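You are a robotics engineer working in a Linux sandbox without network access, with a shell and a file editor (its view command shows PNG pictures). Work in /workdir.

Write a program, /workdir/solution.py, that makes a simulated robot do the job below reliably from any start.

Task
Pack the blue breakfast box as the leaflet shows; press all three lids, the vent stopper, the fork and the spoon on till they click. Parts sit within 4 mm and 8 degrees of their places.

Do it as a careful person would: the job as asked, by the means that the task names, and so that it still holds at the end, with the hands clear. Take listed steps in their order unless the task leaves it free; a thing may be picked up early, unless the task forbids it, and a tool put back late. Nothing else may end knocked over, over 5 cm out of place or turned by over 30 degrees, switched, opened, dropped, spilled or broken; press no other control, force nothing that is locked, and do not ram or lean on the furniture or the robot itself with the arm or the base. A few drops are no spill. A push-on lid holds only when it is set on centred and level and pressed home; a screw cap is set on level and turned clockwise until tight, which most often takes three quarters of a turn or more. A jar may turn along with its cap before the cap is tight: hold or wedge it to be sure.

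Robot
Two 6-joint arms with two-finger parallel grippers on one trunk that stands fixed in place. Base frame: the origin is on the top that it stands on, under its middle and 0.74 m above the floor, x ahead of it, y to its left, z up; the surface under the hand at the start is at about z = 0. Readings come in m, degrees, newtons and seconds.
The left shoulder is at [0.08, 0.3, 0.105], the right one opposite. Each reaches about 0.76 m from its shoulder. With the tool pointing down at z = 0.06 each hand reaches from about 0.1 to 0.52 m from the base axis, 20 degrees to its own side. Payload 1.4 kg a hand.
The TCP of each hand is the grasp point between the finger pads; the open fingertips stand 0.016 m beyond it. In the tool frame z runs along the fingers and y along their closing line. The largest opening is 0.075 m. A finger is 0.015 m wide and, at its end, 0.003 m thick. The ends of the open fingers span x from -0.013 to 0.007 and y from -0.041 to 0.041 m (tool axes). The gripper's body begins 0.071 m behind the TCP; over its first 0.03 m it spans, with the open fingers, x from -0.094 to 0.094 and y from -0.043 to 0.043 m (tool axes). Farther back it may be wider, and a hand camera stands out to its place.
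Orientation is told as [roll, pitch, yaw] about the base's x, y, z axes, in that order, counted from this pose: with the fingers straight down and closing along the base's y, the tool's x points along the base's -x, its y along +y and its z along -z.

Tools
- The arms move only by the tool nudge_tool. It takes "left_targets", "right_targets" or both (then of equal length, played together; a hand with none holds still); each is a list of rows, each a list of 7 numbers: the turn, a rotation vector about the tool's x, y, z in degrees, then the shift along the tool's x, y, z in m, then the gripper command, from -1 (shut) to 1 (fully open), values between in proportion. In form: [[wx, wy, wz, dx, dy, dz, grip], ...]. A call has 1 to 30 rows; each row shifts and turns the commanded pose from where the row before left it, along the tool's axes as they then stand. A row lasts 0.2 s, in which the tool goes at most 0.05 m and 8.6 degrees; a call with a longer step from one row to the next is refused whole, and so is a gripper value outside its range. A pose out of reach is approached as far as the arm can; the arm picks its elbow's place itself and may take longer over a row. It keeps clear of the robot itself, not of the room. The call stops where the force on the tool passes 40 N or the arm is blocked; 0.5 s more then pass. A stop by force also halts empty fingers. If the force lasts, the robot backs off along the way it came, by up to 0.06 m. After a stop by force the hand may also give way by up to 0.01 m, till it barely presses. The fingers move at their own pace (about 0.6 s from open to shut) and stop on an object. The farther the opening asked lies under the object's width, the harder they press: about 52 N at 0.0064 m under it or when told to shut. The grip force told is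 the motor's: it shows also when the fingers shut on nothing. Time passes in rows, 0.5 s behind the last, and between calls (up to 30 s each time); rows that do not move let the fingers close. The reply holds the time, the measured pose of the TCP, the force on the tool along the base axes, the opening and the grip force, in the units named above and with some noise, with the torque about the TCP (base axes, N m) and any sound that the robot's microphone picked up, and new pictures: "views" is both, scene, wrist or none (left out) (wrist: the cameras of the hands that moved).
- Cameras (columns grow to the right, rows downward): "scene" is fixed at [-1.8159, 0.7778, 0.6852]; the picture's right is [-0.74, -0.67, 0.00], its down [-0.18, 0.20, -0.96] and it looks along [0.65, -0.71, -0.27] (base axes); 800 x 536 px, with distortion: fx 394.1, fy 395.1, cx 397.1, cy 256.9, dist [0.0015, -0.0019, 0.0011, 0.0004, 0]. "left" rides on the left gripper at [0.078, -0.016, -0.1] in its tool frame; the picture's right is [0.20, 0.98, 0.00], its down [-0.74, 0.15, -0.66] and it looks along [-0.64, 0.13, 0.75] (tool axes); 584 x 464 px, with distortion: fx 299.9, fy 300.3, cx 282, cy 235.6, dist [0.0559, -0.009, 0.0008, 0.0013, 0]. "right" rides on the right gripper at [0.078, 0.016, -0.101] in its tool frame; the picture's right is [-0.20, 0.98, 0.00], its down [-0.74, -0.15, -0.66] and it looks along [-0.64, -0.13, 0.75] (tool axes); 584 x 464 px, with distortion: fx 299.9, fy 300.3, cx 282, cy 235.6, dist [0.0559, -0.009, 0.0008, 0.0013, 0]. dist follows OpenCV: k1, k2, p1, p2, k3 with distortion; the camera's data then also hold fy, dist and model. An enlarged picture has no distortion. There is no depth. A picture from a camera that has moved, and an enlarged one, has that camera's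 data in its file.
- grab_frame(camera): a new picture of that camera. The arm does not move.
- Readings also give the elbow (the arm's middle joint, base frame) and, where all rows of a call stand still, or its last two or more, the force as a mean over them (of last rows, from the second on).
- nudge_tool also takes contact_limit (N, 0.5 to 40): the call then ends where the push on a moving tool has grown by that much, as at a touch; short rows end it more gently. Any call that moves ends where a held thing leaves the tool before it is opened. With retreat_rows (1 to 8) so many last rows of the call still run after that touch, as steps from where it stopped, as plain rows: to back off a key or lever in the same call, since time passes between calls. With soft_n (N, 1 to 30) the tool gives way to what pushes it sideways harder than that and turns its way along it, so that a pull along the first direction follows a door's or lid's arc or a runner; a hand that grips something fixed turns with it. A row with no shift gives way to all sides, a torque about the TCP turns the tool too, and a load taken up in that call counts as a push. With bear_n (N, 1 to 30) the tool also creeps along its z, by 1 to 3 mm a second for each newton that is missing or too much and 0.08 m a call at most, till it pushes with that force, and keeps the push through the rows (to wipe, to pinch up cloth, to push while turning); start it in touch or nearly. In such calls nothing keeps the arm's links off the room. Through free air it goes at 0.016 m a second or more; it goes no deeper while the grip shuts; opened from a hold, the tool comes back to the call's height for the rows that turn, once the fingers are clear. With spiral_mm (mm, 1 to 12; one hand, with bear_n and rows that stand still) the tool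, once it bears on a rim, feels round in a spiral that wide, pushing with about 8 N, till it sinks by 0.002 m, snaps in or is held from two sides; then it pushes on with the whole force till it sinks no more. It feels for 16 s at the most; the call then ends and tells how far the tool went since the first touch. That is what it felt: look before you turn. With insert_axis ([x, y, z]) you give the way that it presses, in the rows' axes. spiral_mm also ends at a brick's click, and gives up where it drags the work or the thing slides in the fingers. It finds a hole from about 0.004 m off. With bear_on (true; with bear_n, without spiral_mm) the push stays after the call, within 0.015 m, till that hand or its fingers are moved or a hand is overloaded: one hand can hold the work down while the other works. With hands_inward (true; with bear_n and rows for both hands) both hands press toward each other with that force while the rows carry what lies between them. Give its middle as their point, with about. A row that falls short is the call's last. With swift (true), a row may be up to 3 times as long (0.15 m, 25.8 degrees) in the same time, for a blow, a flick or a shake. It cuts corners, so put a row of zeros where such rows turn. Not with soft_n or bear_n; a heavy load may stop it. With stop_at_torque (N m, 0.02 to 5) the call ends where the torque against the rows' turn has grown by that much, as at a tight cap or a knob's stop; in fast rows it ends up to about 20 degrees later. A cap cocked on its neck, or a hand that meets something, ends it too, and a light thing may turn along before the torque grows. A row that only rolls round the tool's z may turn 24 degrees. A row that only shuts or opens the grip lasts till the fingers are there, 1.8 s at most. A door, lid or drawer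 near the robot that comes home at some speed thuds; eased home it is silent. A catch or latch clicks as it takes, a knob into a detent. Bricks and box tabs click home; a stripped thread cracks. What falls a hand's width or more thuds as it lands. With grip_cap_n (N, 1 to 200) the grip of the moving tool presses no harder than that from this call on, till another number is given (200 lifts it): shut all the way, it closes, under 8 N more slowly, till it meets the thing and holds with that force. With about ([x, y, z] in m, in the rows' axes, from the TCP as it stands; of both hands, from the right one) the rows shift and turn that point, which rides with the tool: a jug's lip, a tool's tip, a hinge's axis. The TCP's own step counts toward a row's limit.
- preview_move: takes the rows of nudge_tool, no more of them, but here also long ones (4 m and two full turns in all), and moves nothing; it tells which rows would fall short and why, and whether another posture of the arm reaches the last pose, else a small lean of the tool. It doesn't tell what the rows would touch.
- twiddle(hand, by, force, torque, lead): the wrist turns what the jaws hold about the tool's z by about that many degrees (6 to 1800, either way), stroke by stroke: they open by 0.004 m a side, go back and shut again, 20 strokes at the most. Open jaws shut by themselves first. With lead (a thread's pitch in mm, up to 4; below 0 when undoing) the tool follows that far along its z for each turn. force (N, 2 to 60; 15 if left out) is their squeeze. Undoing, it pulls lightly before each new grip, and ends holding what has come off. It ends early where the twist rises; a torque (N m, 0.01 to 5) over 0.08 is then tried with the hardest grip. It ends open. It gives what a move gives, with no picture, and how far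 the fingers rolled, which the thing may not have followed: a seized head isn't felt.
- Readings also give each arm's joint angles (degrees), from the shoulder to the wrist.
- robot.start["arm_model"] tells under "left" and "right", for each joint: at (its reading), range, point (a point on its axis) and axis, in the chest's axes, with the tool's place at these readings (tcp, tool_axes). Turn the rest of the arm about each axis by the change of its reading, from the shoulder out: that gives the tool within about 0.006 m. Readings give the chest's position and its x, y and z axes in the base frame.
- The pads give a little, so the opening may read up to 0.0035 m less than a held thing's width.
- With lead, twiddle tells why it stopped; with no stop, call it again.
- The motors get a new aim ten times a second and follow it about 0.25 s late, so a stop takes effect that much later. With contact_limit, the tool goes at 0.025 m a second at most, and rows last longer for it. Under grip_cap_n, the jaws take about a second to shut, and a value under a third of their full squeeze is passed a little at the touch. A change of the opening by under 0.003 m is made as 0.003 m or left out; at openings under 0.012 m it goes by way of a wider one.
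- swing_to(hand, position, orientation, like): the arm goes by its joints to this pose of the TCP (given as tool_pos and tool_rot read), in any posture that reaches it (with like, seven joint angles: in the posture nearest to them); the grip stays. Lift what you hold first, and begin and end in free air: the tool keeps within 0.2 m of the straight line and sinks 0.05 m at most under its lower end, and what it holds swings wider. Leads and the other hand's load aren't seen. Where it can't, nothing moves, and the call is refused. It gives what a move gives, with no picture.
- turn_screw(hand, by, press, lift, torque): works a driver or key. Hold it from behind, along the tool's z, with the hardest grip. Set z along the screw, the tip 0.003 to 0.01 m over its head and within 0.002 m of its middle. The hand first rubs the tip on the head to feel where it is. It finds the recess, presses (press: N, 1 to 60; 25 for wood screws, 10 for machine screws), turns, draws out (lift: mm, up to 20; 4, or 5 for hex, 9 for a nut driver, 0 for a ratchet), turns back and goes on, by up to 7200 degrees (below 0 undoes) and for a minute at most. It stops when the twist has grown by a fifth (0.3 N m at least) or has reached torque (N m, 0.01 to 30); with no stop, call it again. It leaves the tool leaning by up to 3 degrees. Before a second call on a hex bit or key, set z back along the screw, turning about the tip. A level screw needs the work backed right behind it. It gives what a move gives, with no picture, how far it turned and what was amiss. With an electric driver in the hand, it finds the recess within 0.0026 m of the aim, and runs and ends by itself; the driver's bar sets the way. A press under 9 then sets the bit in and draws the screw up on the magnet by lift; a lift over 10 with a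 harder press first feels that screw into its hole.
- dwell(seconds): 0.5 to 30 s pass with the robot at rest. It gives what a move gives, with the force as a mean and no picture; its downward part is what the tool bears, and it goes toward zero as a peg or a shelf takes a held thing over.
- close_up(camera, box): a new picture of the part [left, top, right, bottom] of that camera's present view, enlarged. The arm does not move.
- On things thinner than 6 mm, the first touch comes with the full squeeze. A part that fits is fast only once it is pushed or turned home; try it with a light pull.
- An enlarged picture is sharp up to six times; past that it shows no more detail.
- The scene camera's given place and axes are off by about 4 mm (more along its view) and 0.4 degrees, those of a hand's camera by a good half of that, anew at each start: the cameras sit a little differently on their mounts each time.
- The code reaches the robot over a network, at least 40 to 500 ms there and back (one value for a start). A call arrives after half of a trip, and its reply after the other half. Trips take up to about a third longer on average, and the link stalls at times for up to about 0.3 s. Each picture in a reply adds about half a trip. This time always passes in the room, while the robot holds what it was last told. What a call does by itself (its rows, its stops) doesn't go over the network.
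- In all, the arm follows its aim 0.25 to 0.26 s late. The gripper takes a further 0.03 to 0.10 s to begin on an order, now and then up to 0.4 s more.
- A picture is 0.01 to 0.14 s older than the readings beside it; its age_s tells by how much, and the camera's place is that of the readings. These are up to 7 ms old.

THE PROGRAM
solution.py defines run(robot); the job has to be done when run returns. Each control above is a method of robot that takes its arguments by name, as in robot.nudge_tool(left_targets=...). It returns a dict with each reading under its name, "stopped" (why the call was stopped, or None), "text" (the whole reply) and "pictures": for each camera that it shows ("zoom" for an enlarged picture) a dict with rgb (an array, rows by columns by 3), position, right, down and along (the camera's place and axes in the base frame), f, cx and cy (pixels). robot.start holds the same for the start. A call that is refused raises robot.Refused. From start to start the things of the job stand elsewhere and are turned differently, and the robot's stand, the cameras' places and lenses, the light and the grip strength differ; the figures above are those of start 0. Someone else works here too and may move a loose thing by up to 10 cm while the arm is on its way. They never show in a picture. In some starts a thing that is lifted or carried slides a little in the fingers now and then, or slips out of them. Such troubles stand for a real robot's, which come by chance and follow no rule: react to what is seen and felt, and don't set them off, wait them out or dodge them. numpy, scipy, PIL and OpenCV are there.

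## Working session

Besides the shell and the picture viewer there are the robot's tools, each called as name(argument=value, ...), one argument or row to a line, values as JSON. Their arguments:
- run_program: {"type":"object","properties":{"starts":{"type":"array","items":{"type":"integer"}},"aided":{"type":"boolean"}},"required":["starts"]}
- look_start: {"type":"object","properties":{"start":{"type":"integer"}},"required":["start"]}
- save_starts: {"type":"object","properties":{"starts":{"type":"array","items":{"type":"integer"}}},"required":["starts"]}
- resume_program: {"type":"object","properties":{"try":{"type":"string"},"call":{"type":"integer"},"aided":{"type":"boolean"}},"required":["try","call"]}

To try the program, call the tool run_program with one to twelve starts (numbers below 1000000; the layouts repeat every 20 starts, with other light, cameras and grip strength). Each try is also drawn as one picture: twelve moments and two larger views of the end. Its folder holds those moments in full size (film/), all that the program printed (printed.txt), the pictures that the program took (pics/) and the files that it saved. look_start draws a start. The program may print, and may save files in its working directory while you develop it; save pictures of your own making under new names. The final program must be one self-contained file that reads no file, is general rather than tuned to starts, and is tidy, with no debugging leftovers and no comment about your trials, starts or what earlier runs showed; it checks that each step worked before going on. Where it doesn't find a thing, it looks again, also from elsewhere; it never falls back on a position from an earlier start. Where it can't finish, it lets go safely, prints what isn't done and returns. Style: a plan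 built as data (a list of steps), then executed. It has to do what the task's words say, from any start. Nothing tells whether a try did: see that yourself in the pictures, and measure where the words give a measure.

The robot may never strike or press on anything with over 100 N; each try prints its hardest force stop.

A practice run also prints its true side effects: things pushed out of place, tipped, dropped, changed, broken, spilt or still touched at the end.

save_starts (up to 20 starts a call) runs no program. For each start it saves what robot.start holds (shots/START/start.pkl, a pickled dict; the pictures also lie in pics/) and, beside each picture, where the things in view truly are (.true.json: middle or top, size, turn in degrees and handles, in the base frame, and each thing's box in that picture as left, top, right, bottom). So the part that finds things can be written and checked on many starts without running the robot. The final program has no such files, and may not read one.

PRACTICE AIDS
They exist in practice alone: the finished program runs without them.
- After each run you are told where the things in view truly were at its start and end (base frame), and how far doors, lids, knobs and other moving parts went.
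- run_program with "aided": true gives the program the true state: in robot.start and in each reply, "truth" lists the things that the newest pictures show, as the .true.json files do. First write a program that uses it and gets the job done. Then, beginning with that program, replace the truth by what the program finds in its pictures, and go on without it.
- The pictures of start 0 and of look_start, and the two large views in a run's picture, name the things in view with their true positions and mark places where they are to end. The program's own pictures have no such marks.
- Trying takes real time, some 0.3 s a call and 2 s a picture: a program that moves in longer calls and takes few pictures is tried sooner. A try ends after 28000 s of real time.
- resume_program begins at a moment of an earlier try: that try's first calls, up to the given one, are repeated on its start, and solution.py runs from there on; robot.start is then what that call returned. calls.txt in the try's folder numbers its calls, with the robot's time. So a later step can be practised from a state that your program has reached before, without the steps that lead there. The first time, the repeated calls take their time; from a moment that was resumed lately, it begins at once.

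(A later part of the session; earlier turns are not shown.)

View /workdir/runs/002_start1/pics/000_scene.png

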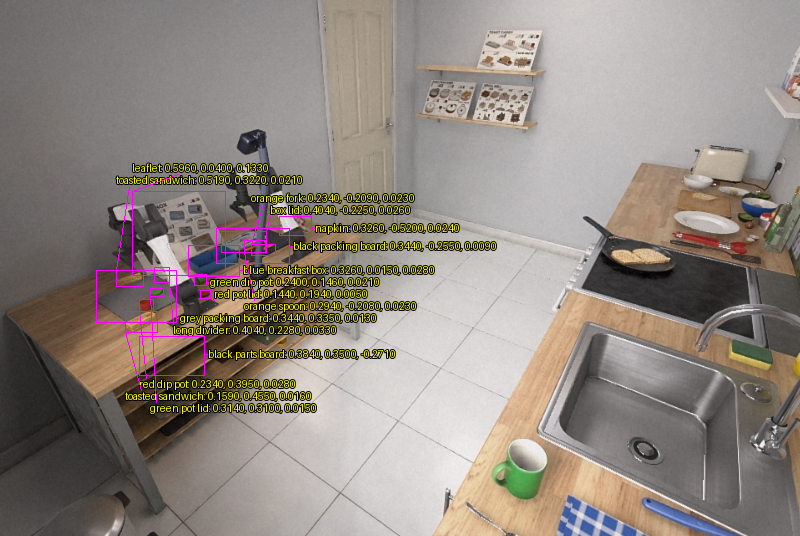

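```bash
cd /workdir; cat > tab.py <<'E'
import json,pickle,collections
D=collections.defaultdict(list)
for s in range(20):
    t=json.load(open(f'shots/{s}/pics/000_scene.true.json'))
    for th in t['things']:
        D[th['name']].append((s,th))
for n,l in D.items():
    print(n,len(l))
    if 'board' in n and 'packing' not in n: continue
    for s,th in l: print('   ',s,th['centre'],th['size'],th['yaw'],th['tilt'],th['foot_top_z'],{k:v for k,v in th.items() if k not in('name','centre','size','yaw','tilt','foot_top_z','box')} or '')
for s in range(20):
    st=pickle.load(open(f'shots/{s}/start.pkl','rb'))
    p=st['pictures']
    print(s,p['scene']['position'],p['scene']['f'],p['scene']['rgb'].shape,p['left']['f'],p['left']['rgb'].shape,p['left']['dist'],st['left_tool_pos'],st['right_tool_pos'],st['chest position'])
E
python3 tab.py
```

```text
blue breakfast box 20
    0 [0.306, -0.043, 0.028] [0.192, 0.124, 0.056] -97.0 0 [0.0, 0.056] 
    1 [0.326, 0.015, 0.028] [0.192, 0.124, 0.056] -97.0 0 [0.0, 0.056] 
    2 [0.327, -0.044, 0.028] [0.192, 0.124, 0.056] -98.0 0 [0.0, 0.056] 
    3 [0.281, -0.025, 0.028] [0.192, 0.124, 0.056] -107.0 0 [0.0, 0.056] 
    4 [0.322, 0.031, 0.028] [0.192, 0.124, 0.056] -73.0 0 [0.0, 0.056] 
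    5 [0.341, -0.057, 0.028] [0.192, 0.124, 0.056] -98.0 0 [0.0, 0.056] 
    6 [0.286, 0.203, 0.028] [0.192, 0.124, 0.056] -90.0 0 [0.0, 0.056] 
    7 [0.305, 0.029, 0.028] [0.192, 0.124, 0.056] -91.0 0 [0.0, 0.056] 
    8 [0.301, -0.072, 0.028] [0.192, 0.124, 0.056] -95.0 0 [0.0, 0.056] 
    9 [0.334, -0.075, 0.028] [0.192, 0.124, 0.056] -84.0 0 [0.0, 0.056] 
    10 [0.333, -0.009, 0.028] [0.192, 0.124, 0.056] -91.0 0 [0.0, 0.056] 
    11 [0.343, -0.059, 0.028] [0.192, 0.124, 0.056] -98.0 0 [0.0, 0.056] 
    12 [0.346, 0.05, 0.028] [0.192, 0.124, 0.056] -88.0 0 [0.0, 0.056] 
    13 [0.344, 0.14, 0.028] [0.192, 0.124, 0.056] -90.0 0 [0.0, 0.056] 
    14 [0.245, -0.002, 0.028] [0.192, 0.124, 0.056] -102.0 0 [0.0, 0.056] 
    15 [0.327, 0.06, 0.028] [0.192, 0.124, 0.056] -98.0 0 [0.0, 0.056] 
    16 [0.317, -0.078, 0.028] [0.192, 0.124, 0.056] -104.0 0 [0.0, 0.056] 
    17 [0.295, -0.049, 0.028] [0.192, 0.124, 0.056] -93.0 0 [0.0, 0.056] 
    18 [0.337, -0.066, 0.028] [0.192, 0.124, 0.056] -114.0 0 [0.0, 0.056] 
    19 [0.296, -0.055, 0.028] [0.192, 0.124, 0.056] -79.0 0 [0.0, 0.056] 
long divider 20
    0 [0.404, 0.128, 0.033] [0.007, 0.116, 0.046] -90.0 0 [0.01, 0.056] 
    1 [0.404, 0.228, 0.033] [0.007, 0.116, 0.046] -90.0 0 [0.01, 0.056] 
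    2 [0.404, 0.128, 0.033] [0.007, 0.116, 0.046] -90.0 0 [0.01, 0.056] 
    3 [0.354, 0.178, 0.033] [0.007, 0.116, 0.046] -90.0 0 [0.01, 0.056] 
    4 [0.404, 0.228, 0.033] [0.007, 0.116, 0.046] -90.0 0 [0.01, 0.056] 
    5 [0.404, 0.128, 0.033] [0.007, 0.116, 0.046] -90.0 0 [0.01, 0.056] 
    6 [0.354, 0.378, 0.033] [0.007, 0.116, 0.046] -90.0 0 [0.01, 0.056] 
    7 [0.404, 0.228, 0.033] [0.007, 0.116, 0.046] -90.0 0 [0.01, 0.056] 
    8 [0.404, 0.128, 0.033] [0.007, 0.116, 0.046] -90.0 0 [0.01, 0.056] 
    9 [0.404, 0.128, 0.033] [0.007, 0.116, 0.046] -90.0 0 [0.01, 0.056] 
    10 [0.404, 0.178, 0.033] [0.007, 0.116, 0.046] -90.0 0 [0.01, 0.056] 
    11 [0.404, 0.128, 0.033] [0.007, 0.116, 0.046] -90.0 0 [0.01, 0.056] 
    12 [0.404, 0.228, 0.033] [0.007, 0.116, 0.046] -90.0 0 [0.01, 0.056] 
    13 [0.404, 0.328, 0.033] [0.007, 0.116, 0.046] -90.0 0 [0.01, 0.056] 
    14 [0.354, 0.178, 0.033] [0.007, 0.116, 0.046] -90.0 0 [0.01, 0.056] 
    15 [0.404, 0.228, 0.033] [0.007, 0.116, 0.046] -90.0 0 [0.01, 0.056] 
    16 [0.404, 0.128, 0.033] [0.007, 0.116, 0.046] -90.0 0 [0.01, 0.056] 
    17 [0.354, 0.128, 0.033] [0.007, 0.116, 0.046] -90.0 0 [0.01, 0.056] 
    18 [0.404, 0.128, 0.033] [0.007, 0.116, 0.046] -90.0 0 [0.01, 0.056] 
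    19 [0.404, 0.128, 0.033] [0.007, 0.116, 0.046] -90.0 0 [0.01, 0.056] 
short divider 16
    0 [0.259, 0.13, 0.033] [0.07, 0.003, 0.046] 0.0 0 [0.01, 0.056] 
    2 [0.259, 0.13, 0.033] [0.07, 0.003, 0.046] 0.0 0 [0.01, 0.056] 
    3 [0.209, 0.18, 0.033] [0.07, 0.003, 0.046] 0.0 0 [0.01, 0.056] 
    5 [0.259, 0.13, 0.033] [0.07, 0.003, 0.046] 0.0 0 [0.01, 0.056] 
    6 [0.209, 0.38, 0.033] [0.07, 0.003, 0.046] 0.0 0 [0.01, 0.056] 
    7 [0.259, 0.23, 0.033] [0.07, 0.003, 0.046] 0.0 0 [0.01, 0.056] 
    8 [0.259, 0.13, 0.033] [0.07, 0.003, 0.046] 0.0 0 [0.01, 0.056] 
    9 [0.259, 0.13, 0.033] [0.07, 0.003, 0.046] 0.0 0 [0.01, 0.056] 
    10 [0.259, 0.18, 0.033] [0.07, 0.003, 0.046] 0.0 0 [0.01, 0.056] 
    11 [0.259, 0.13, 0.033] [0.07, 0.003, 0.046] 0.0 0 [0.01, 0.056] 
    13 [0.259, 0.33, 0.033] [0.07, 0.003, 0.046] 0.0 0 [0.01, 0.056] 
    14 [0.209, 0.18, 0.033] [0.07, 0.003, 0.046] 0.0 0 [0.01, 0.056] 
    16 [0.259, 0.13, 0.033] [0.07, 0.003, 0.046] 0.0 0 [0.01, 0.056] 
    17 [0.209, 0.13, 0.033] [0.07, 0.003, 0.046] 0.0 0 [0.01, 0.056] 
    18 [0.259, 0.13, 0.033] [0.07, 0.003, 0.046] 0.0 0 [0.01, 0.056] 
    19 [0.259, 0.13, 0.033] [0.07, 0.003, 0.046] 0.0 0 [0.01, 0.056] 
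green dip pot 20
    0 [0.135, 0.151, 0.018] [0.042, 0.042, 0.036] -166.0 0 [0.0, 0.036] 
    1 [0.24, 0.146, 0.021] [0.042, 0.042, 0.036] -1.0 90 [-0.003, 0.045] 
    2 [0.151, 0.164, 0.018] [0.042, 0.042, 0.036] 115.0 0 [0.0, 0.036] 
    3 [0.382, 0.473, 0.021] [0.042, 0.042, 0.036] 175.0 90 [-0.007, 0.049] 
    4 [0.233, 0.189, 0.028] [0.042, 0.042, 0.036] -86.0 0 [0.01, 0.046] 
    5 [0.385, 0.295, 0.028] [0.042, 0.042, 0.036] -43.0 0 [0.01, 0.046] 
    6 [0.101, 0.532, 0.018] [0.042, 0.042, 0.036] 6.0 0 [0.0, 0.036] 
    7 [0.436, 0.117, 0.018] [0.042, 0.042, 0.036] 69.0 0 [0.0, 0.036] 
    8 [0.385, 0.397, 0.024] [0.042, 0.042, 0.036] 157.0 25 [-0.004, 0.052] 
    9 [0.31, 0.072, 0.024] [0.042, 0.042, 0.036] 130.0 23 [-0.004, 0.052] 
    10 [0.175, 0.222, 0.023] [0.042, 0.042, 0.036] -60.0 18 [-0.003, 0.049] 
    11 [0.165, 0.127, 0.018] [0.042, 0.042, 0.036] -106.0 0 [0.0, 0.036] 
    12 [0.217, 0.309, 0.028] [0.042, 0.042, 0.036] -3.0 0 [0.01, 0.046] 
    13 [0.452, 0.211, 0.018] [0.042, 0.042, 0.036] -44.0 0 [0.0, 0.036] 
    14 [0.16, 0.422, 0.028] [0.042, 0.042, 0.036] 93.0 0 [0.01, 0.046] 
    15 [0.453, 0.504, 0.023] [0.042, 0.042, 0.036] 83.0 18 [-0.001, 0.047] 
    16 [0.175, 0.103, 0.023] [0.042, 0.042, 0.036] -60.0 17 [-0.003, 0.048] 
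    17 [0.125, 0.207, 0.023] [0.042, 0.042, 0.036] -12.0 18 [-0.002, 0.048] 
    18 [0.136, 0.159, 0.018] [0.042, 0.042, 0.036] 177.0 0 [0.0, 0.036] 
    19 [0.406, 0.242, 0.028] [0.042, 0.042, 0.036] -62.0 0 [0.01, 0.046] 
red dip pot 18
    0 [0.234, 0.295, 0.028] [0.042, 0.042, 0.036] -90.0 0 [0.01, 0.046] 
    1 [0.234, 0.395, 0.028] [0.042, 0.042, 0.036] -90.0 0 [0.01, 0.046] 
    2 [0.234, 0.295, 0.028] [0.042, 0.042, 0.036] -90.0 0 [0.01, 0.046] 
    3 [0.184, 0.345, 0.028] [0.042, 0.042, 0.036] -90.0 0 [0.01, 0.046] 
    5 [0.234, 0.295, 0.028] [0.042, 0.042, 0.036] -90.0 0 [0.01, 0.046] 
    6 [0.184, 0.545, 0.028] [0.042, 0.042, 0.036] -90.0 0 [0.01, 0.046] 
    7 [0.234, 0.395, 0.028] [0.042, 0.042, 0.036] -90.0 0 [0.01, 0.046] 
    8 [0.234, 0.295, 0.028] [0.042, 0.042, 0.036] -90.0 0 [0.01, 0.046] 
    9 [0.234, 0.295, 0.028] [0.042, 0.042, 0.036] -90.0 0 [0.01, 0.046] 
    10 [0.234, 0.345, 0.028] [0.042, 0.042, 0.036] -90.0 0 [0.01, 0.046] 
    11 [0.234, 0.295, 0.028] [0.042, 0.042, 0.036] -90.0 0 [0.01, 0.046] 
    12 [0.234, 0.395, 0.028] [0.042, 0.042, 0.036] -90.0 0 [0.01, 0.046] 
    13 [0.234, 0.495, 0.028] [0.042, 0.042, 0.036] -90.0 0 [0.01, 0.046] 
    14 [0.184, 0.345, 0.028] [0.042, 0.042, 0.036] -90.0 0 [0.01, 0.046] 
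    15 [0.234, 0.395, 0.028] [0.042, 0.042, 0.036] -90.0 0 [0.01, 0.046] 
    16 [0.234, 0.295, 0.028] [0.042, 0.042, 0.036] -90.0 0 [0.01, 0.046] 
    17 [0.184, 0.295, 0.028] [0.042, 0.042, 0.036] -90.0 0 [0.01, 0.046] 
    19 [0.234, 0.295, 0.028] [0.042, 0.042, 0.036] -90.0 0 [0.01, 0.046] 
toasted sandwich 40
    0 [0.501, 0.359, 0.024] [0.098, 0.044, 0.031] -55.0 12 [0.0, 0.049] 
    0 [0.173, 0.007, 0.016] [0.098, 0.044, 0.031] -111.0 0 [0.0, 0.031] 
    1 [0.159, 0.455, 0.016] [0.098, 0.044, 0.031] -91.0 0 [0.0, 0.031] 
    1 [0.519, 0.322, 0.021] [0.098, 0.044, 0.031] -109.0 10 [0.0, 0.043] 
    2 [0.34, 0.293, 0.026] [0.098, 0.044, 0.031] 19.0 0 [0.01, 0.041] 
    2 [0.181, 0.005, 0.016] [0.098, 0.044, 0.031] -160.0 0 [0.0, 0.031] 
    3 [0.405, 0.367, 0.026] [0.098, 0.044, 0.031] -7.0 0 [0.01, 0.041] 
    3 [0.373, 0.291, 0.026] [0.098, 0.044, 0.031] -170.0 0 [0.01, 0.041] 
    4 [0.451, 0.381, 0.026] [0.098, 0.044, 0.031] -62.0 0 [0.01, 0.041] 
    4 [0.306, 0.483, 0.026] [0.098, 0.044, 0.031] -41.0 0 [0.01, 0.041] 
    5 [0.484, 0.338, 0.026] [0.098, 0.044, 0.031] 50.0 0 [0.01, 0.041] 
    5 [0.334, 0.4, 0.023] [0.098, 0.044, 0.031] -78.0 9 [0.0, 0.047] 
    6 [0.461, 0.559, 0.023] [0.098, 0.044, 0.031] 127.0 10 [0.0, 0.046] 
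    6 [0.358, 0.567, 0.026] [0.098, 0.044, 0.031] -105.0 0 [0.01, 0.041] 
    7 [0.404, 0.295, 0.026] [0.098, 0.044, 0.031] -135.0 0 [0.01, 0.041] 
    7 [0.344, 0.469, 0.026] [0.098, 0.044, 0.031] -10.0 0 [0.01, 0.041] 
    8 [0.22, 0.391, 0.025] [0.098, 0.044, 0.031] 165.0 17 [0.0, 0.049] 
    8 [0.493, 0.198, 0.026] [0.098, 0.044, 0.031] 165.0 0 [0.01, 0.041] 
    9 [0.139, 0.161, 0.016] [0.098, 0.044, 0.031] 44.0 0 [0.0, 0.031] 
    9 [0.342, 0.306, 0.026] [0.098, 0.044, 0.031] -93.0 0 [0.01, 0.041] 
    10 [0.48, 0.363, 0.026] [0.098, 0.044, 0.031] -103.0 0 [0.01, 0.041] 
    10 [0.34, 0.355, 0.026] [0.098, 0.044, 0.031] -24.0 0 [0.01, 0.041] 
    11 [0.278, 0.374, 0.026] [0.098, 0.044, 0.031] -165.0 0 [0.01, 0.041] 
    11 [0.475, 0.237, 0.026] [0.098, 0.044, 0.031] -1.0 0 [0.01, 0.041] 
    12 [0.349, 0.49, 0.025] [0.098, 0.044, 0.031] 141.0 12 [0.0, 0.05] 
    12 [0.483, 0.318, 0.026] [0.098, 0.044, 0.031] 20.0 0 [0.01, 0.041] 
    13 [0.456, 0.479, 0.026] [0.098, 0.044, 0.031] 20.0 0 [0.01, 0.041] 
    13 [0.202, 0.235, 0.016] [0.098, 0.044, 0.031] 86.0 0 [0.0, 0.031] 
    14 [0.45, 0.311, 0.024] [0.098, 0.044, 0.031] 117.0 13 [0.0, 0.049] 
    14 [0.376, 0.444, 0.024] [0.098, 0.044, 0.031] -37.0 11 [0.0, 0.048] 
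    15 [0.474, 0.351, 0.026] [0.098, 0.044, 0.031] -153.0 0 [0.01, 0.041] 
    15 [0.166, 0.138, 0.016] [0.098, 0.044, 0.031] -100.0 0 [0.0, 0.031] 
    16 [0.394, 0.323, 0.026] [0.098, 0.044, 0.031] 179.0 0 [0.01, 0.041] 
    16 [0.419, 0.218, 0.026] [0.098, 0.044, 0.031] 0.0 0 [0.01, 0.041] 
    17 [0.297, 0.404, 0.023] [0.098, 0.044, 0.031] 118.0 8 [0.0, 0.046] 
    17 [0.09, 0.127, 0.016] [0.098, 0.044, 0.031] -3.0 0 [0.0, 0.031] 
    18 [0.468, 0.38, 0.026] [0.098, 0.044, 0.031] 16.0 0 [0.01, 0.041] 
    18 [0.419, 0.218, 0.026] [0.098, 0.044, 0.031] 0.0 0 [0.01, 0.041] 
    19 [0.434, 0.345, 0.026] [0.098, 0.044, 0.031] 129.0 0 [0.01, 0.041] 
    19 [0.268, 0.378, 0.026] [0.098, 0.044, 0.031] 150.0 0 [0.01, 0.041] 
red pot lid 19
    0 [0.291, 0.379, 0.015] [0.048, 0.048, 0.01] -117.0 0 [0.01, 0.021] 
    1 [0.144, 0.194, 0.005] [0.048, 0.048, 0.01] 165.0 0 [0.0, 0.011] 
    2 [0.332, 0.384, 0.015] [0.048, 0.048, 0.01] -77.0 0 [0.01, 0.021] 
    3 [0.131, 0.182, 0.012] [0.048, 0.048, 0.01] 78.0 16 [-0.001, 0.025] 
    5 [0.134, 0.182, 0.005] [0.048, 0.048, 0.01] -126.0 0 [0.0, 0.011] 
    6 [0.397, 0.431, 0.015] [0.048, 0.048, 0.01] -2.0 0 [0.01, 0.021] 
    7 [0.039, 0.113, 0.005] [0.048, 0.048, 0.01] -37.0 0 [0.0, 0.011] 
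    8 [0.189, 0.091, 0.011] [0.048, 0.048, 0.01] 85.0 15 [-0.003, 0.025] 
    9 [0.416, 0.279, 0.015] [0.048, 0.048, 0.01] -73.0 0 [0.01, 0.021] 
    10 [0.196, 0.132, 0.011] [0.048, 0.048, 0.01] 121.0 14 [-0.002, 0.024] 
    11 [0.115, -0.054, 0.005] [0.048, 0.048, 0.01] -138.0 0 [0.0, 0.011] 
    12 [0.015, 0.131, 0.005] [0.048, 0.048, 0.01] 134.0 0 [0.0, 0.011] 
    13 [0.483, 0.4, 0.015] [0.048, 0.048, 0.01] 87.0 0 [0.01, 0.021] 
    14 [0.078, 0.155, 0.005] [0.048, 0.048, 0.01] 89.0 0 [0.0, 0.011] 
    15 [0.191, 0.28, 0.014] [0.048, 0.048, 0.01] 141.0 23 [-0.004, 0.032] 
    16 [0.285, 0.391, 0.013] [0.048, 0.048, 0.01] 1.0 20 [0.0, 0.027] 
    17 [0.186, 0.369, 0.015] [0.048, 0.048, 0.01] 75.0 0 [0.01, 0.021] 
    18 [0.255, 0.363, 0.015] [0.048, 0.048, 0.01] -40.0 0 [0.01, 0.021] 
    19 [0.503, 0.238, 0.013] [0.048, 0.048, 0.01] -25.0 18 [-0.002, 0.027] 
box lid 20
    0 [0.461, -0.399, 0.026] [0.199, 0.131, 0.031] -171.0 0 [0.01, 0.041] 
    1 [0.404, -0.225, 0.026] [0.199, 0.131, 0.031] -90.0 0 [0.01, 0.041] 
    2 [0.381, -0.314, 0.026] [0.199, 0.131, 0.031] -94.0 0 [0.01, 0.041] 
    3 [0.342, -0.275, 0.026] [0.199, 0.131, 0.031] -88.0 0 [0.01, 0.041] 
    4 [0.404, -0.225, 0.026] [0.199, 0.131, 0.031] -90.0 0 [0.01, 0.041] 
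    5 [0.378, -0.319, 0.026] [0.199, 0.131, 0.031] -88.0 0 [0.01, 0.041] 
    6 [0.391, -0.117, 0.026] [0.199, 0.131, 0.031] 167.0 0 [0.01, 0.041] 
    7 [0.404, -0.225, 0.026] [0.199, 0.131, 0.031] -90.0 0 [0.01, 0.041] 
    8 [0.384, -0.321, 0.026] [0.199, 0.131, 0.031] -91.0 0 [0.01, 0.041] 
    9 [0.404, -0.325, 0.026] [0.199, 0.131, 0.031] -90.0 0 [0.01, 0.041] 
    10 [0.392, -0.255, 0.026] [0.199, 0.131, 0.031] -94.0 0 [0.01, 0.041] 
    11 [0.394, -0.329, 0.026] [0.199, 0.131, 0.031] -93.0 0 [0.01, 0.041] 
    12 [0.391, -0.204, 0.026] [0.199, 0.131, 0.031] -90.0 0 [0.01, 0.041] 
    13 [0.439, -0.186, 0.026] [0.199, 0.131, 0.031] -89.0 0 [0.01, 0.041] 
    14 [0.403, -0.346, 0.026] [0.199, 0.131, 0.031] 12.0 0 [0.01, 0.041] 
    15 [0.404, -0.225, 0.026] [0.199, 0.131, 0.031] -90.0 0 [0.01, 0.041] 
    16 [0.404, -0.325, 0.026] [0.199, 0.131, 0.031] -90.0 0 [0.01, 0.041] 
    17 [0.343, -0.299, 0.026] [0.199, 0.131, 0.031] -92.0 0 [0.01, 0.041] 
    18 [0.404, -0.325, 0.026] [0.199, 0.131, 0.031] -90.0 0 [0.01, 0.041] 
    19 [0.394, -0.314, 0.026] [0.199, 0.131, 0.031] -92.0 0 [0.01, 0.041] 
orange fork 19
    0 [0.234, -0.309, 0.023] [0.137, 0.024, 0.009] -90.0 0 [0.018, 0.027] 
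    1 [0.234, -0.209, 0.023] [0.137, 0.024, 0.009] -90.0 0 [0.018, 0.027] 
    2 [0.212, -0.285, 0.023] [0.137, 0.024, 0.009] -94.0 0 [0.018, 0.027] 
    3 [0.172, -0.264, 0.023] [0.137, 0.024, 0.009] -88.0 0 [0.018, 0.027] 
    5 [0.207, -0.31, 0.023] [0.137, 0.024, 0.009] -88.0 0 [0.018, 0.027] 
    6 [0.172, -0.039, 0.023] [0.137, 0.024, 0.009] -93.0 0 [0.018, 0.027] 
    7 [0.234, -0.209, 0.023] [0.137, 0.024, 0.009] -90.0 0 [0.018, 0.027] 
    8 [0.214, -0.303, 0.023] [0.137, 0.024, 0.009] -91.0 0 [0.018, 0.027] 
    9 [0.234, -0.309, 0.023] [0.137, 0.024, 0.009] -90.0 0 [0.018, 0.027] 
    10 [0.224, -0.228, 0.023] [0.137, 0.024, 0.009] -94.0 0 [0.018, 0.027] 
    11 [0.225, -0.305, 0.023] [0.137, 0.024, 0.009] -93.0 0 [0.018, 0.027] 
    12 [0.22, -0.189, 0.023] [0.137, 0.024, 0.009] -90.0 0 [0.018, 0.027] 
    13 [0.234, -0.109, 0.023] [0.137, 0.024, 0.009] -90.0 0 [0.018, 0.027] 
    14 [0.171, -0.258, 0.023] [0.137, 0.024, 0.009] -88.0 0 [0.018, 0.027] 
    15 [0.234, -0.209, 0.023] [0.137, 0.024, 0.009] -90.0 0 [0.018, 0.027] 
    16 [0.234, -0.309, 0.023] [0.137, 0.024, 0.009] -90.0 0 [0.018, 0.027] 
    17 [0.173, -0.277, 0.023] [0.137, 0.024, 0.009] -92.0 0 [0.018, 0.027] 
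    18 [0.234, -0.309, 0.023] [0.137, 0.024, 0.009] -90.0 0 [0.018, 0.027] 
    19 [0.225, -0.29, 0.023] [0.137, 0.024, 0.009] -92.0 0 [0.018, 0.027] 
orange spoon 19
    0 [0.294, -0.308, 0.023] [0.137, 0.031, 0.009] -90.0 0 [0.018, 0.027] 
    1 [0.294, -0.208, 0.023] [0.137, 0.031, 0.009] -90.0 0 [0.018, 0.027] 
    2 [0.272, -0.289, 0.023] [0.137, 0.031, 0.009] -94.0 0 [0.018, 0.027] 
    3 [0.232, -0.262, 0.023] [0.137, 0.031, 0.009] -88.0 0 [0.018, 0.027] 
    5 [0.267, -0.307, 0.023] [0.137, 0.031, 0.009] -88.0 0 [0.018, 0.027] 
    6 [0.231, -0.042, 0.023] [0.137, 0.031, 0.009] -93.0 0 [0.018, 0.027] 
    7 [0.294, -0.208, 0.023] [0.137, 0.031, 0.009] -90.0 0 [0.018, 0.027] 
    8 [0.274, -0.304, 0.023] [0.137, 0.031, 0.009] -91.0 0 [0.018, 0.027] 
    9 [0.294, -0.308, 0.023] [0.137, 0.031, 0.009] -90.0 0 [0.018, 0.027] 
    10 [0.284, -0.232, 0.023] [0.137, 0.031, 0.009] -94.0 0 [0.018, 0.027] 
    11 [0.285, -0.307, 0.023] [0.137, 0.031, 0.009] -93.0 0 [0.018, 0.027] 
    12 [0.28, -0.188, 0.023] [0.137, 0.031, 0.009] -90.0 0 [0.018, 0.027] 
    13 [0.294, -0.108, 0.023] [0.137, 0.031, 0.009] -90.0 0 [0.018, 0.027] 
    14 [0.231, -0.256, 0.023] [0.137, 0.031, 0.009] -88.0 0 [0.018, 0.027] 
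    15 [0.294, -0.208, 0.023] [0.137, 0.031, 0.009] -90.0 0 [0.018, 0.027] 
    16 [0.294, -0.308, 0.023] [0.137, 0.031, 0.009] -90.0 0 [0.018, 0.027] 
    17 [0.233, -0.279, 0.023] [0.137, 0.031, 0.009] -92.0 0 [0.018, 0.027] 
    18 [0.294, -0.308, 0.023] [0.137, 0.031, 0.009] -90.0 0 [0.018, 0.027] 
    19 [0.285, -0.292, 0.023] [0.137, 0.031, 0.009] -92.0 0 [0.018, 0.027] 
black packing board 20
    0 [0.344, -0.355, 0.009] [0.3, 0.3, 0.018] -90.0 0 [0.0, 0.018] 
    1 [0.344, -0.255, 0.009] [0.3, 0.3, 0.018] -90.0 0 [0.0, 0.018] 
    2 [0.319, -0.339, 0.009] [0.3, 0.3, 0.018] -94.0 0 [0.0, 0.018] 
    3 [0.283, -0.307, 0.009] [0.3, 0.3, 0.018] -88.0 0 [0.0, 0.018] 
    4 [0.344, -0.255, 0.009] [0.3, 0.3, 0.018] -90.0 0 [0.0, 0.018] 
    5 [0.319, -0.352, 0.009] [0.3, 0.3, 0.018] -88.0 0 [0.0, 0.018] 
    6 [0.279, -0.091, 0.009] [0.3, 0.3, 0.018] -93.0 0 [0.0, 0.018] 
    7 [0.344, -0.255, 0.009] [0.3, 0.3, 0.018] -90.0 0 [0.0, 0.018] 
    8 [0.324, -0.351, 0.009] [0.3, 0.3, 0.018] -91.0 0 [0.0, 0.018] 
    9 [0.344, -0.355, 0.009] [0.3, 0.3, 0.018] -90.0 0 [0.0, 0.018] 
    10 [0.331, -0.281, 0.009] [0.3, 0.3, 0.018] -94.0 0 [0.0, 0.018] 
    11 [0.332, -0.356, 0.009] [0.3, 0.3, 0.018] -93.0 0 [0.0, 0.018] 
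    12 [0.331, -0.235, 0.009] [0.3, 0.3, 0.018] -90.0 0 [0.0, 0.018] 
    13 [0.344, -0.155, 0.009] [0.3, 0.3, 0.018] -90.0 0 [0.0, 0.018] 
    14 [0.282, -0.301, 0.009] [0.3, 0.3, 0.018] -88.0 0 [0.0, 0.018] 
    15 [0.344, -0.255, 0.009] [0.3, 0.3, 0.018] -90.0 0 [0.0, 0.018] 
    16 [0.344, -0.355, 0.009] [0.3, 0.3, 0.018] -90.0 0 [0.0, 0.018] 
    17 [0.282, -0.327, 0.009] [0.3, 0.3, 0.018] -92.0 0 [0.0, 0.018] 
    18 [0.344, -0.355, 0.009] [0.3, 0.3, 0.018] -90.0 0 [0.0, 0.018] 
    19 [0.333, -0.341, 0.009] [0.3, 0.3, 0.018] -92.0 0 [0.0, 0.018] 
grey packing board 20
    0 [0.344, 0.235, 0.013] [0.3, 0.3, 0.026] -90.0 0 [0.0, 0.026] 
    1 [0.344, 0.335, 0.013] [0.3, 0.3, 0.026] -90.0 0 [0.0, 0.026] 
    2 [0.344, 0.235, 0.013] [0.3, 0.3, 0.026] -90.0 0 [0.0, 0.026] 
    3 [0.294, 0.285, 0.013] [0.3, 0.3, 0.026] -90.0 0 [0.0, 0.026] 
    4 [0.344, 0.335, 0.013] [0.3, 0.3, 0.026] -90.0 0 [0.0, 0.026] 
    5 [0.344, 0.235, 0.013] [0.3, 0.3, 0.026] -90.0 0 [0.0, 0.026] 
    6 [0.294, 0.485, 0.013] [0.3, 0.3, 0.026] -90.0 0 [0.0, 0.026] 
    7 [0.344, 0.335, 0.013] [0.3, 0.3, 0.026] -90.0 0 [0.0, 0.026] 
    8 [0.344, 0.235, 0.013] [0.3, 0.3, 0.026] -90.0 0 [0.0, 0.026] 
    9 [0.344, 0.235, 0.013] [0.3, 0.3, 0.026] -90.0 0 [0.0, 0.026] 
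    10 [0.344, 0.285, 0.013] [0.3, 0.3, 0.026] -90.0 0 [0.0, 0.026] 
    11 [0.344, 0.235, 0.013] [0.3, 0.3, 0.026] -90.0 0 [0.0, 0.026] 
    12 [0.344, 0.335, 0.013] [0.3, 0.3, 0.026] -90.0 0 [0.0, 0.026] 
    13 [0.344, 0.435, 0.013] [0.3, 0.3, 0.026] -90.0 0 [0.0, 0.026] 
    14 [0.294, 0.285, 0.013] [0.3, 0.3, 0.026] -90.0 0 [0.0, 0.026] 
    15 [0.344, 0.335, 0.013] [0.3, 0.3, 0.026] -90.0 0 [0.0, 0.026] 
    16 [0.344, 0.235, 0.013] [0.3, 0.3, 0.026] -90.0 0 [0.0, 0.026] 
    17 [0.294, 0.235, 0.013] [0.3, 0.3, 0.026] -90.0 0 [0.0, 0.026] 
    18 [0.344, 0.235, 0.013] [0.3, 0.3, 0.026] -90.0 0 [0.0, 0.026] 
    19 [0.344, 0.235, 0.013] [0.3, 0.3, 0.026] -90.0 0 [0.0, 0.026] 
white salad board 1
beech toast board 1
leaflet 17
    0 [0.609, -0.066, 0.133] [0.42, 0.193, 0.265] -91.0 0 [0.0, 0.265] 
    1 [0.596, 0.04, 0.133] [0.42, 0.193, 0.265] -90.0 0 [0.0, 0.265] 
    2 [0.6, -0.051, 0.133] [0.42, 0.193, 0.265] -90.0 0 [0.0, 0.265] 
    3 [0.566, -0.034, 0.133] [0.42, 0.193, 0.265] -91.0 0 [0.0, 0.265] 
    4 [0.617, 0.02, 0.133] [0.42, 0.193, 0.265] -91.0 0 [0.0, 0.265] 
    5 [0.607, -0.068, 0.133] [0.42, 0.193, 0.265] -87.0 0 [0.0, 0.265] 
    8 [0.596, -0.06, 0.133] [0.42, 0.193, 0.265] -90.0 0 [0.0, 0.265] 
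    9 [0.612, -0.042, 0.133] [0.42, 0.193, 0.265] -88.0 0 [0.0, 0.265] 
    10 [0.602, 0.003, 0.133] [0.42, 0.193, 0.265] -89.0 0 [0.0, 0.265] 
    11 [0.609, -0.047, 0.133] [0.42, 0.193, 0.265] -90.0 0 [0.0, 0.265] 
    12 [0.613, 0.026, 0.133] [0.42, 0.193, 0.265] -92.0 0 [0.0, 0.265] 
    14 [0.562, 0.008, 0.133] [0.42, 0.193, 0.265] -90.0 0 [0.0, 0.265] 
    15 [0.609, 0.019, 0.133] [0.42, 0.193, 0.265] -91.0 0 [0.0, 0.265] 
    16 [0.608, -0.072, 0.133] [0.42, 0.193, 0.265] -87.0 0 [0.0, 0.265] 
    17 [0.551, -0.073, 0.133] [0.42, 0.193, 0.265] -89.0 0 [0.0, 0.265] 
    18 [0.603, -0.075, 0.133] [0.42, 0.193, 0.265] -92.0 0 [0.0, 0.265] 
    19 [0.596, -0.06, 0.133] [0.42, 0.193, 0.265] -90.0 0 [0.0, 0.265] 
green pot lid 14
    1 [0.314, 0.31, 0.015] [0.048, 0.048, 0.01] -90.0 0 [0.01, 0.021] 
    3 [0.264, 0.26, 0.015] [0.048, 0.048, 0.01] -90.0 0 [0.01, 0.021] 
    4 [0.314, 0.31, 0.015] [0.048, 0.048, 0.01] -90.0 0 [0.01, 0.021] 
    6 [0.264, 0.46, 0.015] [0.048, 0.048, 0.01] -90.0 0 [0.01, 0.021] 
    7 [0.314, 0.31, 0.015] [0.048, 0.048, 0.01] -90.0 0 [0.01, 0.021] 
    8 [0.314, 0.21, 0.015] [0.048, 0.048, 0.01] -90.0 0 [0.01, 0.021] 
    9 [0.314, 0.21, 0.015] [0.048, 0.048, 0.01] -90.0 0 [0.01, 0.021] 
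    11 [0.314, 0.21, 0.015] [0.048, 0.048, 0.01] -90.0 0 [0.01, 0.021] 
    12 [0.314, 0.31, 0.015] [0.048, 0.048, 0.01] -90.0 0 [0.01, 0.021] 
    13 [0.314, 0.41, 0.015] [0.048, 0.048, 0.01] -90.0 0 [0.01, 0.021] 
    14 [0.264, 0.26, 0.015] [0.048, 0.048, 0.01] -90.0 0 [0.01, 0.021] 
    15 [0.314, 0.31, 0.015] [0.048, 0.048, 0.01] -90.0 0 [0.01, 0.021] 
    18 [0.314, 0.21, 0.015] [0.048, 0.048, 0.01] -90.0 0 [0.01, 0.021] 
    19 [0.314, 0.21, 0.015] [0.048, 0.048, 0.01] -90.0 0 [0.01, 0.021] 
napkin 17Traceback (most recent call last):
  File "/workdir/tab.py", line 10, in <module>
    for s,th in l: print('   ',s,th['centre'],th['size'],th['yaw'],th['tilt'],th['foot_top_z'],{k:v for k,v in th.items() if k not in('name','centre','size','yaw','tilt','foot_top_z','box')} or '')
                                              ~~^^^^^^^^
KeyError: 'size'
```

```bash
cd /workdir; cat > tab.py <<'E'
import json,pickle,collections
D=collections.defaultdict(dict)
for s in range(20):
  for c in ('scene','left','right'):
    t=json.load(open(f'shots/{s}/pics/000_{c}.true.json'))
    for th in t['things']:
        D[th['name']][s]=th
for n,l in D.items():
    print(n,len(l))
    if n in ('napkin',) or 'stop' in n or 'vent' in n:
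      for s,th in l.items(): print('   ',s,{k:v for k,v in th.items() if k not in('name','box')} or '')
for s in range(20):
    st=pickle.load(open(f'shots/{s}/start.pkl','rb'))
    p=st['pictures']
    print(s,p['scene']['position'],p['scene']['f'],p['scene']['rgb'].shape,p['left']['f'],p['left']['rgb'].shape,p['left']['dist'],st['left_tool_pos'],st['right_tool_pos'],st['chest position'])
E
python3 tab.py
```

```text
blue breakfast box 20
long divider 20
short divider 16
green dip pot 20
red dip pot 18
toasted sandwich 20
red pot lid 19
box lid 20
orange fork 19
orange spoon 19
black packing board 20
grey packing board 20
white salad board 1
beech toast board 1
leaflet 17
green pot lid 14
napkin 17
    1 {'centre': [0.326, -0.52, 0.024], 'corners': [[0.217, -0.545, 0.006], [0.367, -0.616, 0.008], [0.412, -0.49, 0.01], [0.207, -0.433, 0.003]], 'top_z': 0.079, 'own_corners': [[0.333, -0.535, 0.001], [0.389, -0.601, 0.005], [0.402, -0.529, 0.031], [0.207, -0.433, 0.003]], 'lies_open': 0.23}
    2 {'centre': [0.326, -0.62, 0.024], 'corners': [[0.217, -0.645, 0.006], [0.367, -0.716, 0.008], [0.412, -0.59, 0.01], [0.207, -0.533, 0.003]], 'top_z': 0.079, 'own_corners': [[0.333, -0.635, 0.001], [0.389, -0.701, 0.005], [0.402, -0.629, 0.031], [0.207, -0.533, 0.003]], 'lies_open': 0.23}
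    3 {'centre': [0.276, -0.57, 0.024], 'corners': [[0.167, -0.595, 0.006], [0.317, -0.666, 0.008], [0.362, -0.54, 0.01], [0.157, -0.483, 0.003]], 'top_z': 0.079, 'own_corners': [[0.283, -0.585, 0.001], [0.339, -0.651, 0.005], [0.352, -0.579, 0.031], [0.157, -0.483, 0.003]], 'lies_open': 0.23}
    4 {'centre': [0.326, -0.52, 0.024], 'corners': [[0.217, -0.545, 0.006], [0.367, -0.616, 0.008], [0.412, -0.49, 0.01], [0.207, -0.433, 0.003]], 'top_z': 0.079, 'own_corners': [[0.333, -0.535, 0.001], [0.389, -0.601, 0.005], [0.402, -0.529, 0.031], [0.207, -0.433, 0.003]], 'lies_open': 0.23}
    5 {'centre': [0.326, -0.62, 0.024], 'corners': [[0.217, -0.645, 0.006], [0.367, -0.716, 0.008], [0.412, -0.59, 0.01], [0.207, -0.533, 0.003]], 'top_z': 0.079, 'own_corners': [[0.333, -0.635, 0.001], [0.389, -0.701, 0.005], [0.402, -0.629, 0.031], [0.207, -0.533, 0.003]], 'lies_open': 0.23}
    6 {'centre': [0.276, -0.37, 0.024], 'corners': [[0.167, -0.395, 0.006], [0.317, -0.466, 0.008], [0.362, -0.34, 0.01], [0.157, -0.283, 0.003]], 'top_z': 0.079, 'own_corners': [[0.283, -0.385, 0.001], [0.339, -0.451, 0.005], [0.352, -0.379, 0.031], [0.157, -0.283, 0.003]], 'lies_open': 0.23}
    7 {'centre': [0.326, -0.52, 0.024], 'corners': [[0.217, -0.545, 0.006], [0.367, -0.616, 0.008], [0.412, -0.49, 0.01], [0.207, -0.433, 0.003]], 'top_z': 0.079, 'own_corners': [[0.333, -0.535, 0.001], [0.389, -0.601, 0.005], [0.402, -0.529, 0.031], [0.207, -0.433, 0.003]], 'lies_open': 0.23}
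    8 {'centre': [0.326, -0.62, 0.024], 'corners': [[0.217, -0.645, 0.006], [0.367, -0.716, 0.008], [0.412, -0.59, 0.01], [0.207, -0.533, 0.003]], 'top_z': 0.079, 'own_corners': [[0.333, -0.635, 0.001], [0.389, -0.701, 0.005], [0.402, -0.629, 0.031], [0.207, -0.533, 0.003]], 'lies_open': 0.23}
    10 {'centre': [0.326, -0.57, 0.024], 'corners': [[0.217, -0.595, 0.006], [0.367, -0.666, 0.008], [0.412, -0.54, 0.01], [0.207, -0.483, 0.003]], 'top_z': 0.079, 'own_corners': [[0.333, -0.585, 0.001], [0.389, -0.651, 0.005], [0.402, -0.579, 0.031], [0.207, -0.483, 0.003]], 'lies_open': 0.23}
    11 {'centre': [0.326, -0.62, 0.024], 'corners': [[0.217, -0.645, 0.006], [0.367, -0.716, 0.008], [0.412, -0.59, 0.01], [0.207, -0.533, 0.003]], 'top_z': 0.079, 'own_corners': [[0.333, -0.635, 0.001], [0.389, -0.701, 0.005], [0.402, -0.629, 0.031], [0.207, -0.533, 0.003]], 'lies_open': 0.23}
    12 {'centre': [0.326, -0.52, 0.024], 'corners': [[0.217, -0.545, 0.006], [0.367, -0.616, 0.008], [0.412, -0.49, 0.01], [0.207, -0.433, 0.003]], 'top_z': 0.079, 'own_corners': [[0.333, -0.535, 0.001], [0.389, -0.601, 0.005], [0.402, -0.529, 0.031], [0.207, -0.433, 0.003]], 'lies_open': 0.23}
    13 {'centre': [0.326, -0.42, 0.024], 'corners': [[0.217, -0.445, 0.006], [0.367, -0.516, 0.008], [0.412, -0.39, 0.01], [0.207, -0.333, 0.003]], 'top_z': 0.079, 'own_corners': [[0.333, -0.435, 0.001], [0.389, -0.501, 0.005], [0.402, -0.429, 0.031], [0.207, -0.333, 0.003]], 'lies_open': 0.23}
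    14 {'centre': [0.276, -0.57, 0.024], 'corners': [[0.167, -0.595, 0.006], [0.317, -0.666, 0.008], [0.362, -0.54, 0.01], [0.157, -0.483, 0.003]], 'top_z': 0.079, 'own_corners': [[0.283, -0.585, 0.001], [0.339, -0.651, 0.005], [0.352, -0.579, 0.031], [0.157, -0.483, 0.003]], 'lies_open': 0.23}
    15 {'centre': [0.326, -0.52, 0.024], 'corners': [[0.217, -0.545, 0.006], [0.367, -0.616, 0.008], [0.412, -0.49, 0.01], [0.207, -0.433, 0.003]], 'top_z': 0.079, 'own_corners': [[0.333, -0.535, 0.001], [0.389, -0.601, 0.005], [0.402, -0.529, 0.031], [0.207, -0.433, 0.003]], 'lies_open': 0.23}
    16 {'centre': [0.326, -0.62, 0.024], 'corners': [[0.217, -0.645, 0.006], [0.367, -0.716, 0.008], [0.412, -0.59, 0.01], [0.207, -0.533, 0.003]], 'top_z': 0.079, 'own_corners': [[0.333, -0.635, 0.001], [0.389, -0.701, 0.005], [0.402, -0.629, 0.031], [0.207, -0.533, 0.003]], 'lies_open': 0.23}
    17 {'centre': [0.276, -0.62, 0.024], 'corners': [[0.167, -0.645, 0.006], [0.317, -0.716, 0.008], [0.362, -0.59, 0.01], [0.157, -0.533, 0.003]], 'top_z': 0.079, 'own_corners': [[0.283, -0.635, 0.001], [0.339, -0.701, 0.005], [0.352, -0.629, 0.031], [0.157, -0.533, 0.003]], 'lies_open': 0.23}
    18 {'centre': [0.326, -0.62, 0.024], 'corners': [[0.217, -0.645, 0.006], [0.367, -0.716, 0.008], [0.412, -0.59, 0.01], [0.207, -0.533, 0.003]], 'top_z': 0.079, 'own_corners': [[0.333, -0.635, 0.001], [0.389, -0.701, 0.005], [0.402, -0.629, 0.031], [0.207, -0.533, 0.003]], 'lies_open': 0.23}
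black parts board 2
orange vent stopper 7
    4 {'centre': [0.446, -0.073, 0.009], 'size': [0.018, 0.018, 0.017], 'yaw': -44.0, 'tilt': 0, 'foot_top_z': [0.0, 0.017]}
    7 {'centre': [0.165, -0.153, 0.009], 'size': [0.018, 0.018, 0.017], 'yaw': 146.0, 'tilt': 0, 'foot_top_z': [0.0, 0.017]}
    9 {'centre': [0.244, -0.443, 0.019], 'size': [0.018, 0.018, 0.017], 'yaw': -112.0, 'tilt': 0, 'foot_top_z': [0.01, 0.027]}
    12 {'centre': [0.331, -0.343, 0.019], 'size': [0.018, 0.018, 0.017], 'yaw': -141.0, 'tilt': 0, 'foot_top_z': [0.01, 0.027]}
    13 {'centre': [0.212, 0.031, 0.009], 'size': [0.018, 0.018, 0.017], 'yaw': -47.0, 'tilt': 0, 'foot_top_z': [0.0, 0.017]}
    17 {'centre': [0.159, -0.177, 0.019], 'size': [0.018, 0.018, 0.017], 'yaw': -125.0, 'tilt': 0, 'foot_top_z': [0.01, 0.027]}
    19 {'centre': [0.154, -0.143, 0.009], 'size': [0.018, 0.018, 0.017], 'yaw': 83.0, 'tilt': 0, 'foot_top_z': [0.0, 0.017]}
0 [-1.8159  0.7778  0.6852] 394.1 (536, 800, 3) 299.9 (464, 584, 3) [ 0.0559 -0.009   0.0008  0.0013  0.    ] [0.3985, 0.2981, 0.1302] [0.3999, -0.298, 0.1304] [0.0, 0.0001, 0.105]
1 [-1.4119  0.9806  1.0316] 414.4 (536, 800, 3) 299.9 (464, 584, 3) [ 0.0559 -0.009   0.0008  0.0013  0.    ] [0.3992, 0.298, 0.1184] [0.3994, -0.2978, 0.1304] [0.0, 0.0, 0.105]
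2 [-0.4987  0.7863  1.4996] 489.9 (536, 800, 3) 299.9 (464, 584, 3) [ 0.0559 -0.009   0.0008  0.0013  0.    ] [0.3985, 0.2975, 0.1316] [0.3988, -0.2977, 0.1308] [0.0001, -0.0, 0.1049]
3 [-0.5569  0.8038  1.5854] 449.9 (536, 800, 3) 299.9 (464, 584, 3) [ 0.0559 -0.009   0.0008  0.0013  0.    ] [0.3971, 0.298, 0.1328] [0.3984, -0.2983, 0.1309] [-0.0, -0.0, 0.105]
4 [-1.8046 -2.1237  1.4278] 304.0 (536, 800, 3) 299.9 (464, 584, 3) [ 0.0559 -0.009   0.0008  0.0013  0.    ] [0.3975, 0.2976, 0.1321] [0.3981, -0.2979, 0.1309] [-0.0003, 0.0, 0.105]
5 [-0.8984  0.8858  1.3991] 429.8 (536, 800, 3) 299.9 (464, 584, 3) [ 0.0559 -0.009   0.0008  0.0013  0.    ] [0.3982, 0.2978, 0.1362] [0.3984, -0.2979, 0.1308] [-0.0002, 0.0001, 0.105]
6 [-1.4246  0.7692  1.5509] 393.5 (536, 800, 3) 299.9 (464, 584, 3) [ 0.0559 -0.009   0.0008  0.0013  0.    ] [0.1583, 0.5394, 0.1323] [0.3976, -0.2977, 0.1307] [0.0001, 0.0002, 0.1051]
7 [-0.0928  0.0177  0.6298] 412.7 (536, 800, 3) 299.9 (464, 584, 3) [ 0.0559 -0.009   0.0008  0.0013  0.    ] [0.3973, 0.2984, 0.1327] [0.3972, -0.2981, 0.131] [-0.0, 0.0001, 0.105]
8 [-0.3971  0.9729  1.2601] 494.8 (536, 800, 3) 299.9 (464, 584, 3) [ 0.0559 -0.009   0.0008  0.0013  0.    ] [0.3994, 0.2979, 0.1086] [0.3984, -0.2979, 0.1308] [-0.0, -0.0002, 0.1051]
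9 [-0.3834  0.856   1.3225] 506.8 (536, 800, 3) 299.9 (464, 584, 3) [ 0.0559 -0.009   0.0008  0.0013  0.    ] [0.3985, 0.2978, 0.1207] [0.3992, -0.2979, 0.1306] [-0.0001, -0.0001, 0.105]
10 [-1.3526  0.7189  1.3677] 404.1 (536, 800, 3) 299.9 (464, 584, 3) [ 0.0559 -0.009   0.0008  0.0013  0.    ] [0.3977, 0.2977, 0.1317] [0.399, -0.298, 0.1307] [0.0001, -0.0, 0.105]
11 [-0.4222  0.91    1.3161] 512.7 (536, 800, 3) 299.9 (464, 584, 3) [ 0.0559 -0.009   0.0008  0.0013  0.    ] [0.3972, 0.2981, 0.1326] [0.3979, -0.2981, 0.1308] [-0.0, -0.0, 0.1052]
12 [-1.3545  1.0702  0.9468] 417.4 (536, 800, 3) 299.9 (464, 584, 3) [ 0.0559 -0.009   0.0008  0.0013  0.    ] [0.3986, 0.2977, 0.1317] [0.3988, -0.2982, 0.131] [-0.0, 0.0001, 0.1049]
13 [-0.0873  0.0232  0.6381] 324.8 (536, 800, 3) 299.9 (464, 584, 3) [ 0.0559 -0.009   0.0008  0.0013  0.    ] [0.3996, 0.2984, 0.1176] [0.3981, -0.2975, 0.131] [0.0, 0.0002, 0.1051]
14 [-0.5024  0.8286  1.5776] 474.7 (536, 800, 3) 299.9 (464, 584, 3) [ 0.0559 -0.009   0.0008  0.0013  0.    ] [0.3973, 0.2994, 0.1317] [0.3996, -0.2981, 0.1307] [-0.0002, -0.0001, 0.1051]
15 [-1.1918  1.0715  1.0662] 386.1 (536, 800, 3) 299.9 (464, 584, 3) [ 0.0559 -0.009   0.0008  0.0013  0.    ] [0.3993, 0.2975, 0.1245] [0.399, -0.2981, 0.1311] [-0.0, -0.0, 0.1051]
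16 [-1.2475  0.9842  0.968 ] 433.1 (536, 800, 3) 299.9 (464, 584, 3) [ 0.0559 -0.009   0.0008  0.0013  0.    ] [0.3984, 0.2981, 0.1316] [0.3981, -0.2977, 0.1306] [-0.0001, -0.0002, 0.105]
17 [-0.7227  0.9006  1.4088] 477.2 (536, 800, 3) 299.9 (464, 584, 3) [ 0.0559 -0.009   0.0008  0.0013  0.    ] [0.3996, 0.2977, 0.1233] [0.399, -0.2976, 0.1204] [0.0, 0.0002, 0.105]
18 [-1.6115  0.4108  1.5412] 408.6 (536, 800, 3) 299.9 (464, 584, 3) [ 0.0559 -0.009   0.0008  0.0013  0.    ] [0.3982, 0.2978, 0.1321] [0.3986, -0.2979, 0.1307] [-0.0, -0.0001, 0.105]
19 [-0.4075  0.8171  1.4806] 472.5 (536, 800, 3) 299.9 (464, 584, 3) [ 0.0559 -0.009   0.0008  0.0013  0.    ] [0.3986, 0.2979, 0.1261] [0.399, -0.298, 0.1307] [-0.0001, 0.0001, 0.1051]
```

```bash
cd /workdir; mkdir -p v; cat > mont.py <<'E'
import cv2,numpy as np,json
ims=[]
for s in range(20):
    im=cv2.imread(f'shots/{s}/pics/000_scene.png')
    t=json.load(open(f'shots/{s}/pics/000_scene.true.json'))
    b=np.array([th['box'] for th in t['things'] if 'box' in th])
    l,tp,r,bo=b[:,0].min(),b[:,1].min(),b[:,2].max(),b[:,3].max()
    l=max(l-10,0);tp=max(tp-10,0)
    c=im[tp:bo+10,l:r+10]
    k=min(400/c.shape[1],300/c.shape[0])
    c=cv2.resize(c,None,fx=k,fy=k,interpolation=cv2.INTER_CUBIC)
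    o=np.zeros((300,400,3),np.uint8);o[:c.shape[0],:c.shape[1]]=c[:300,:400]
    cv2.putText(o,str(s),(5,20),0,0.7,(0,255,255),2)
    ims.append(o)
cv2.imwrite('v/m.png',np.vstack([np.hstack(ims[i*4:i*4+4]) for i in range(5)]))
E
python3 mont.py
```

```text
(no output)
```

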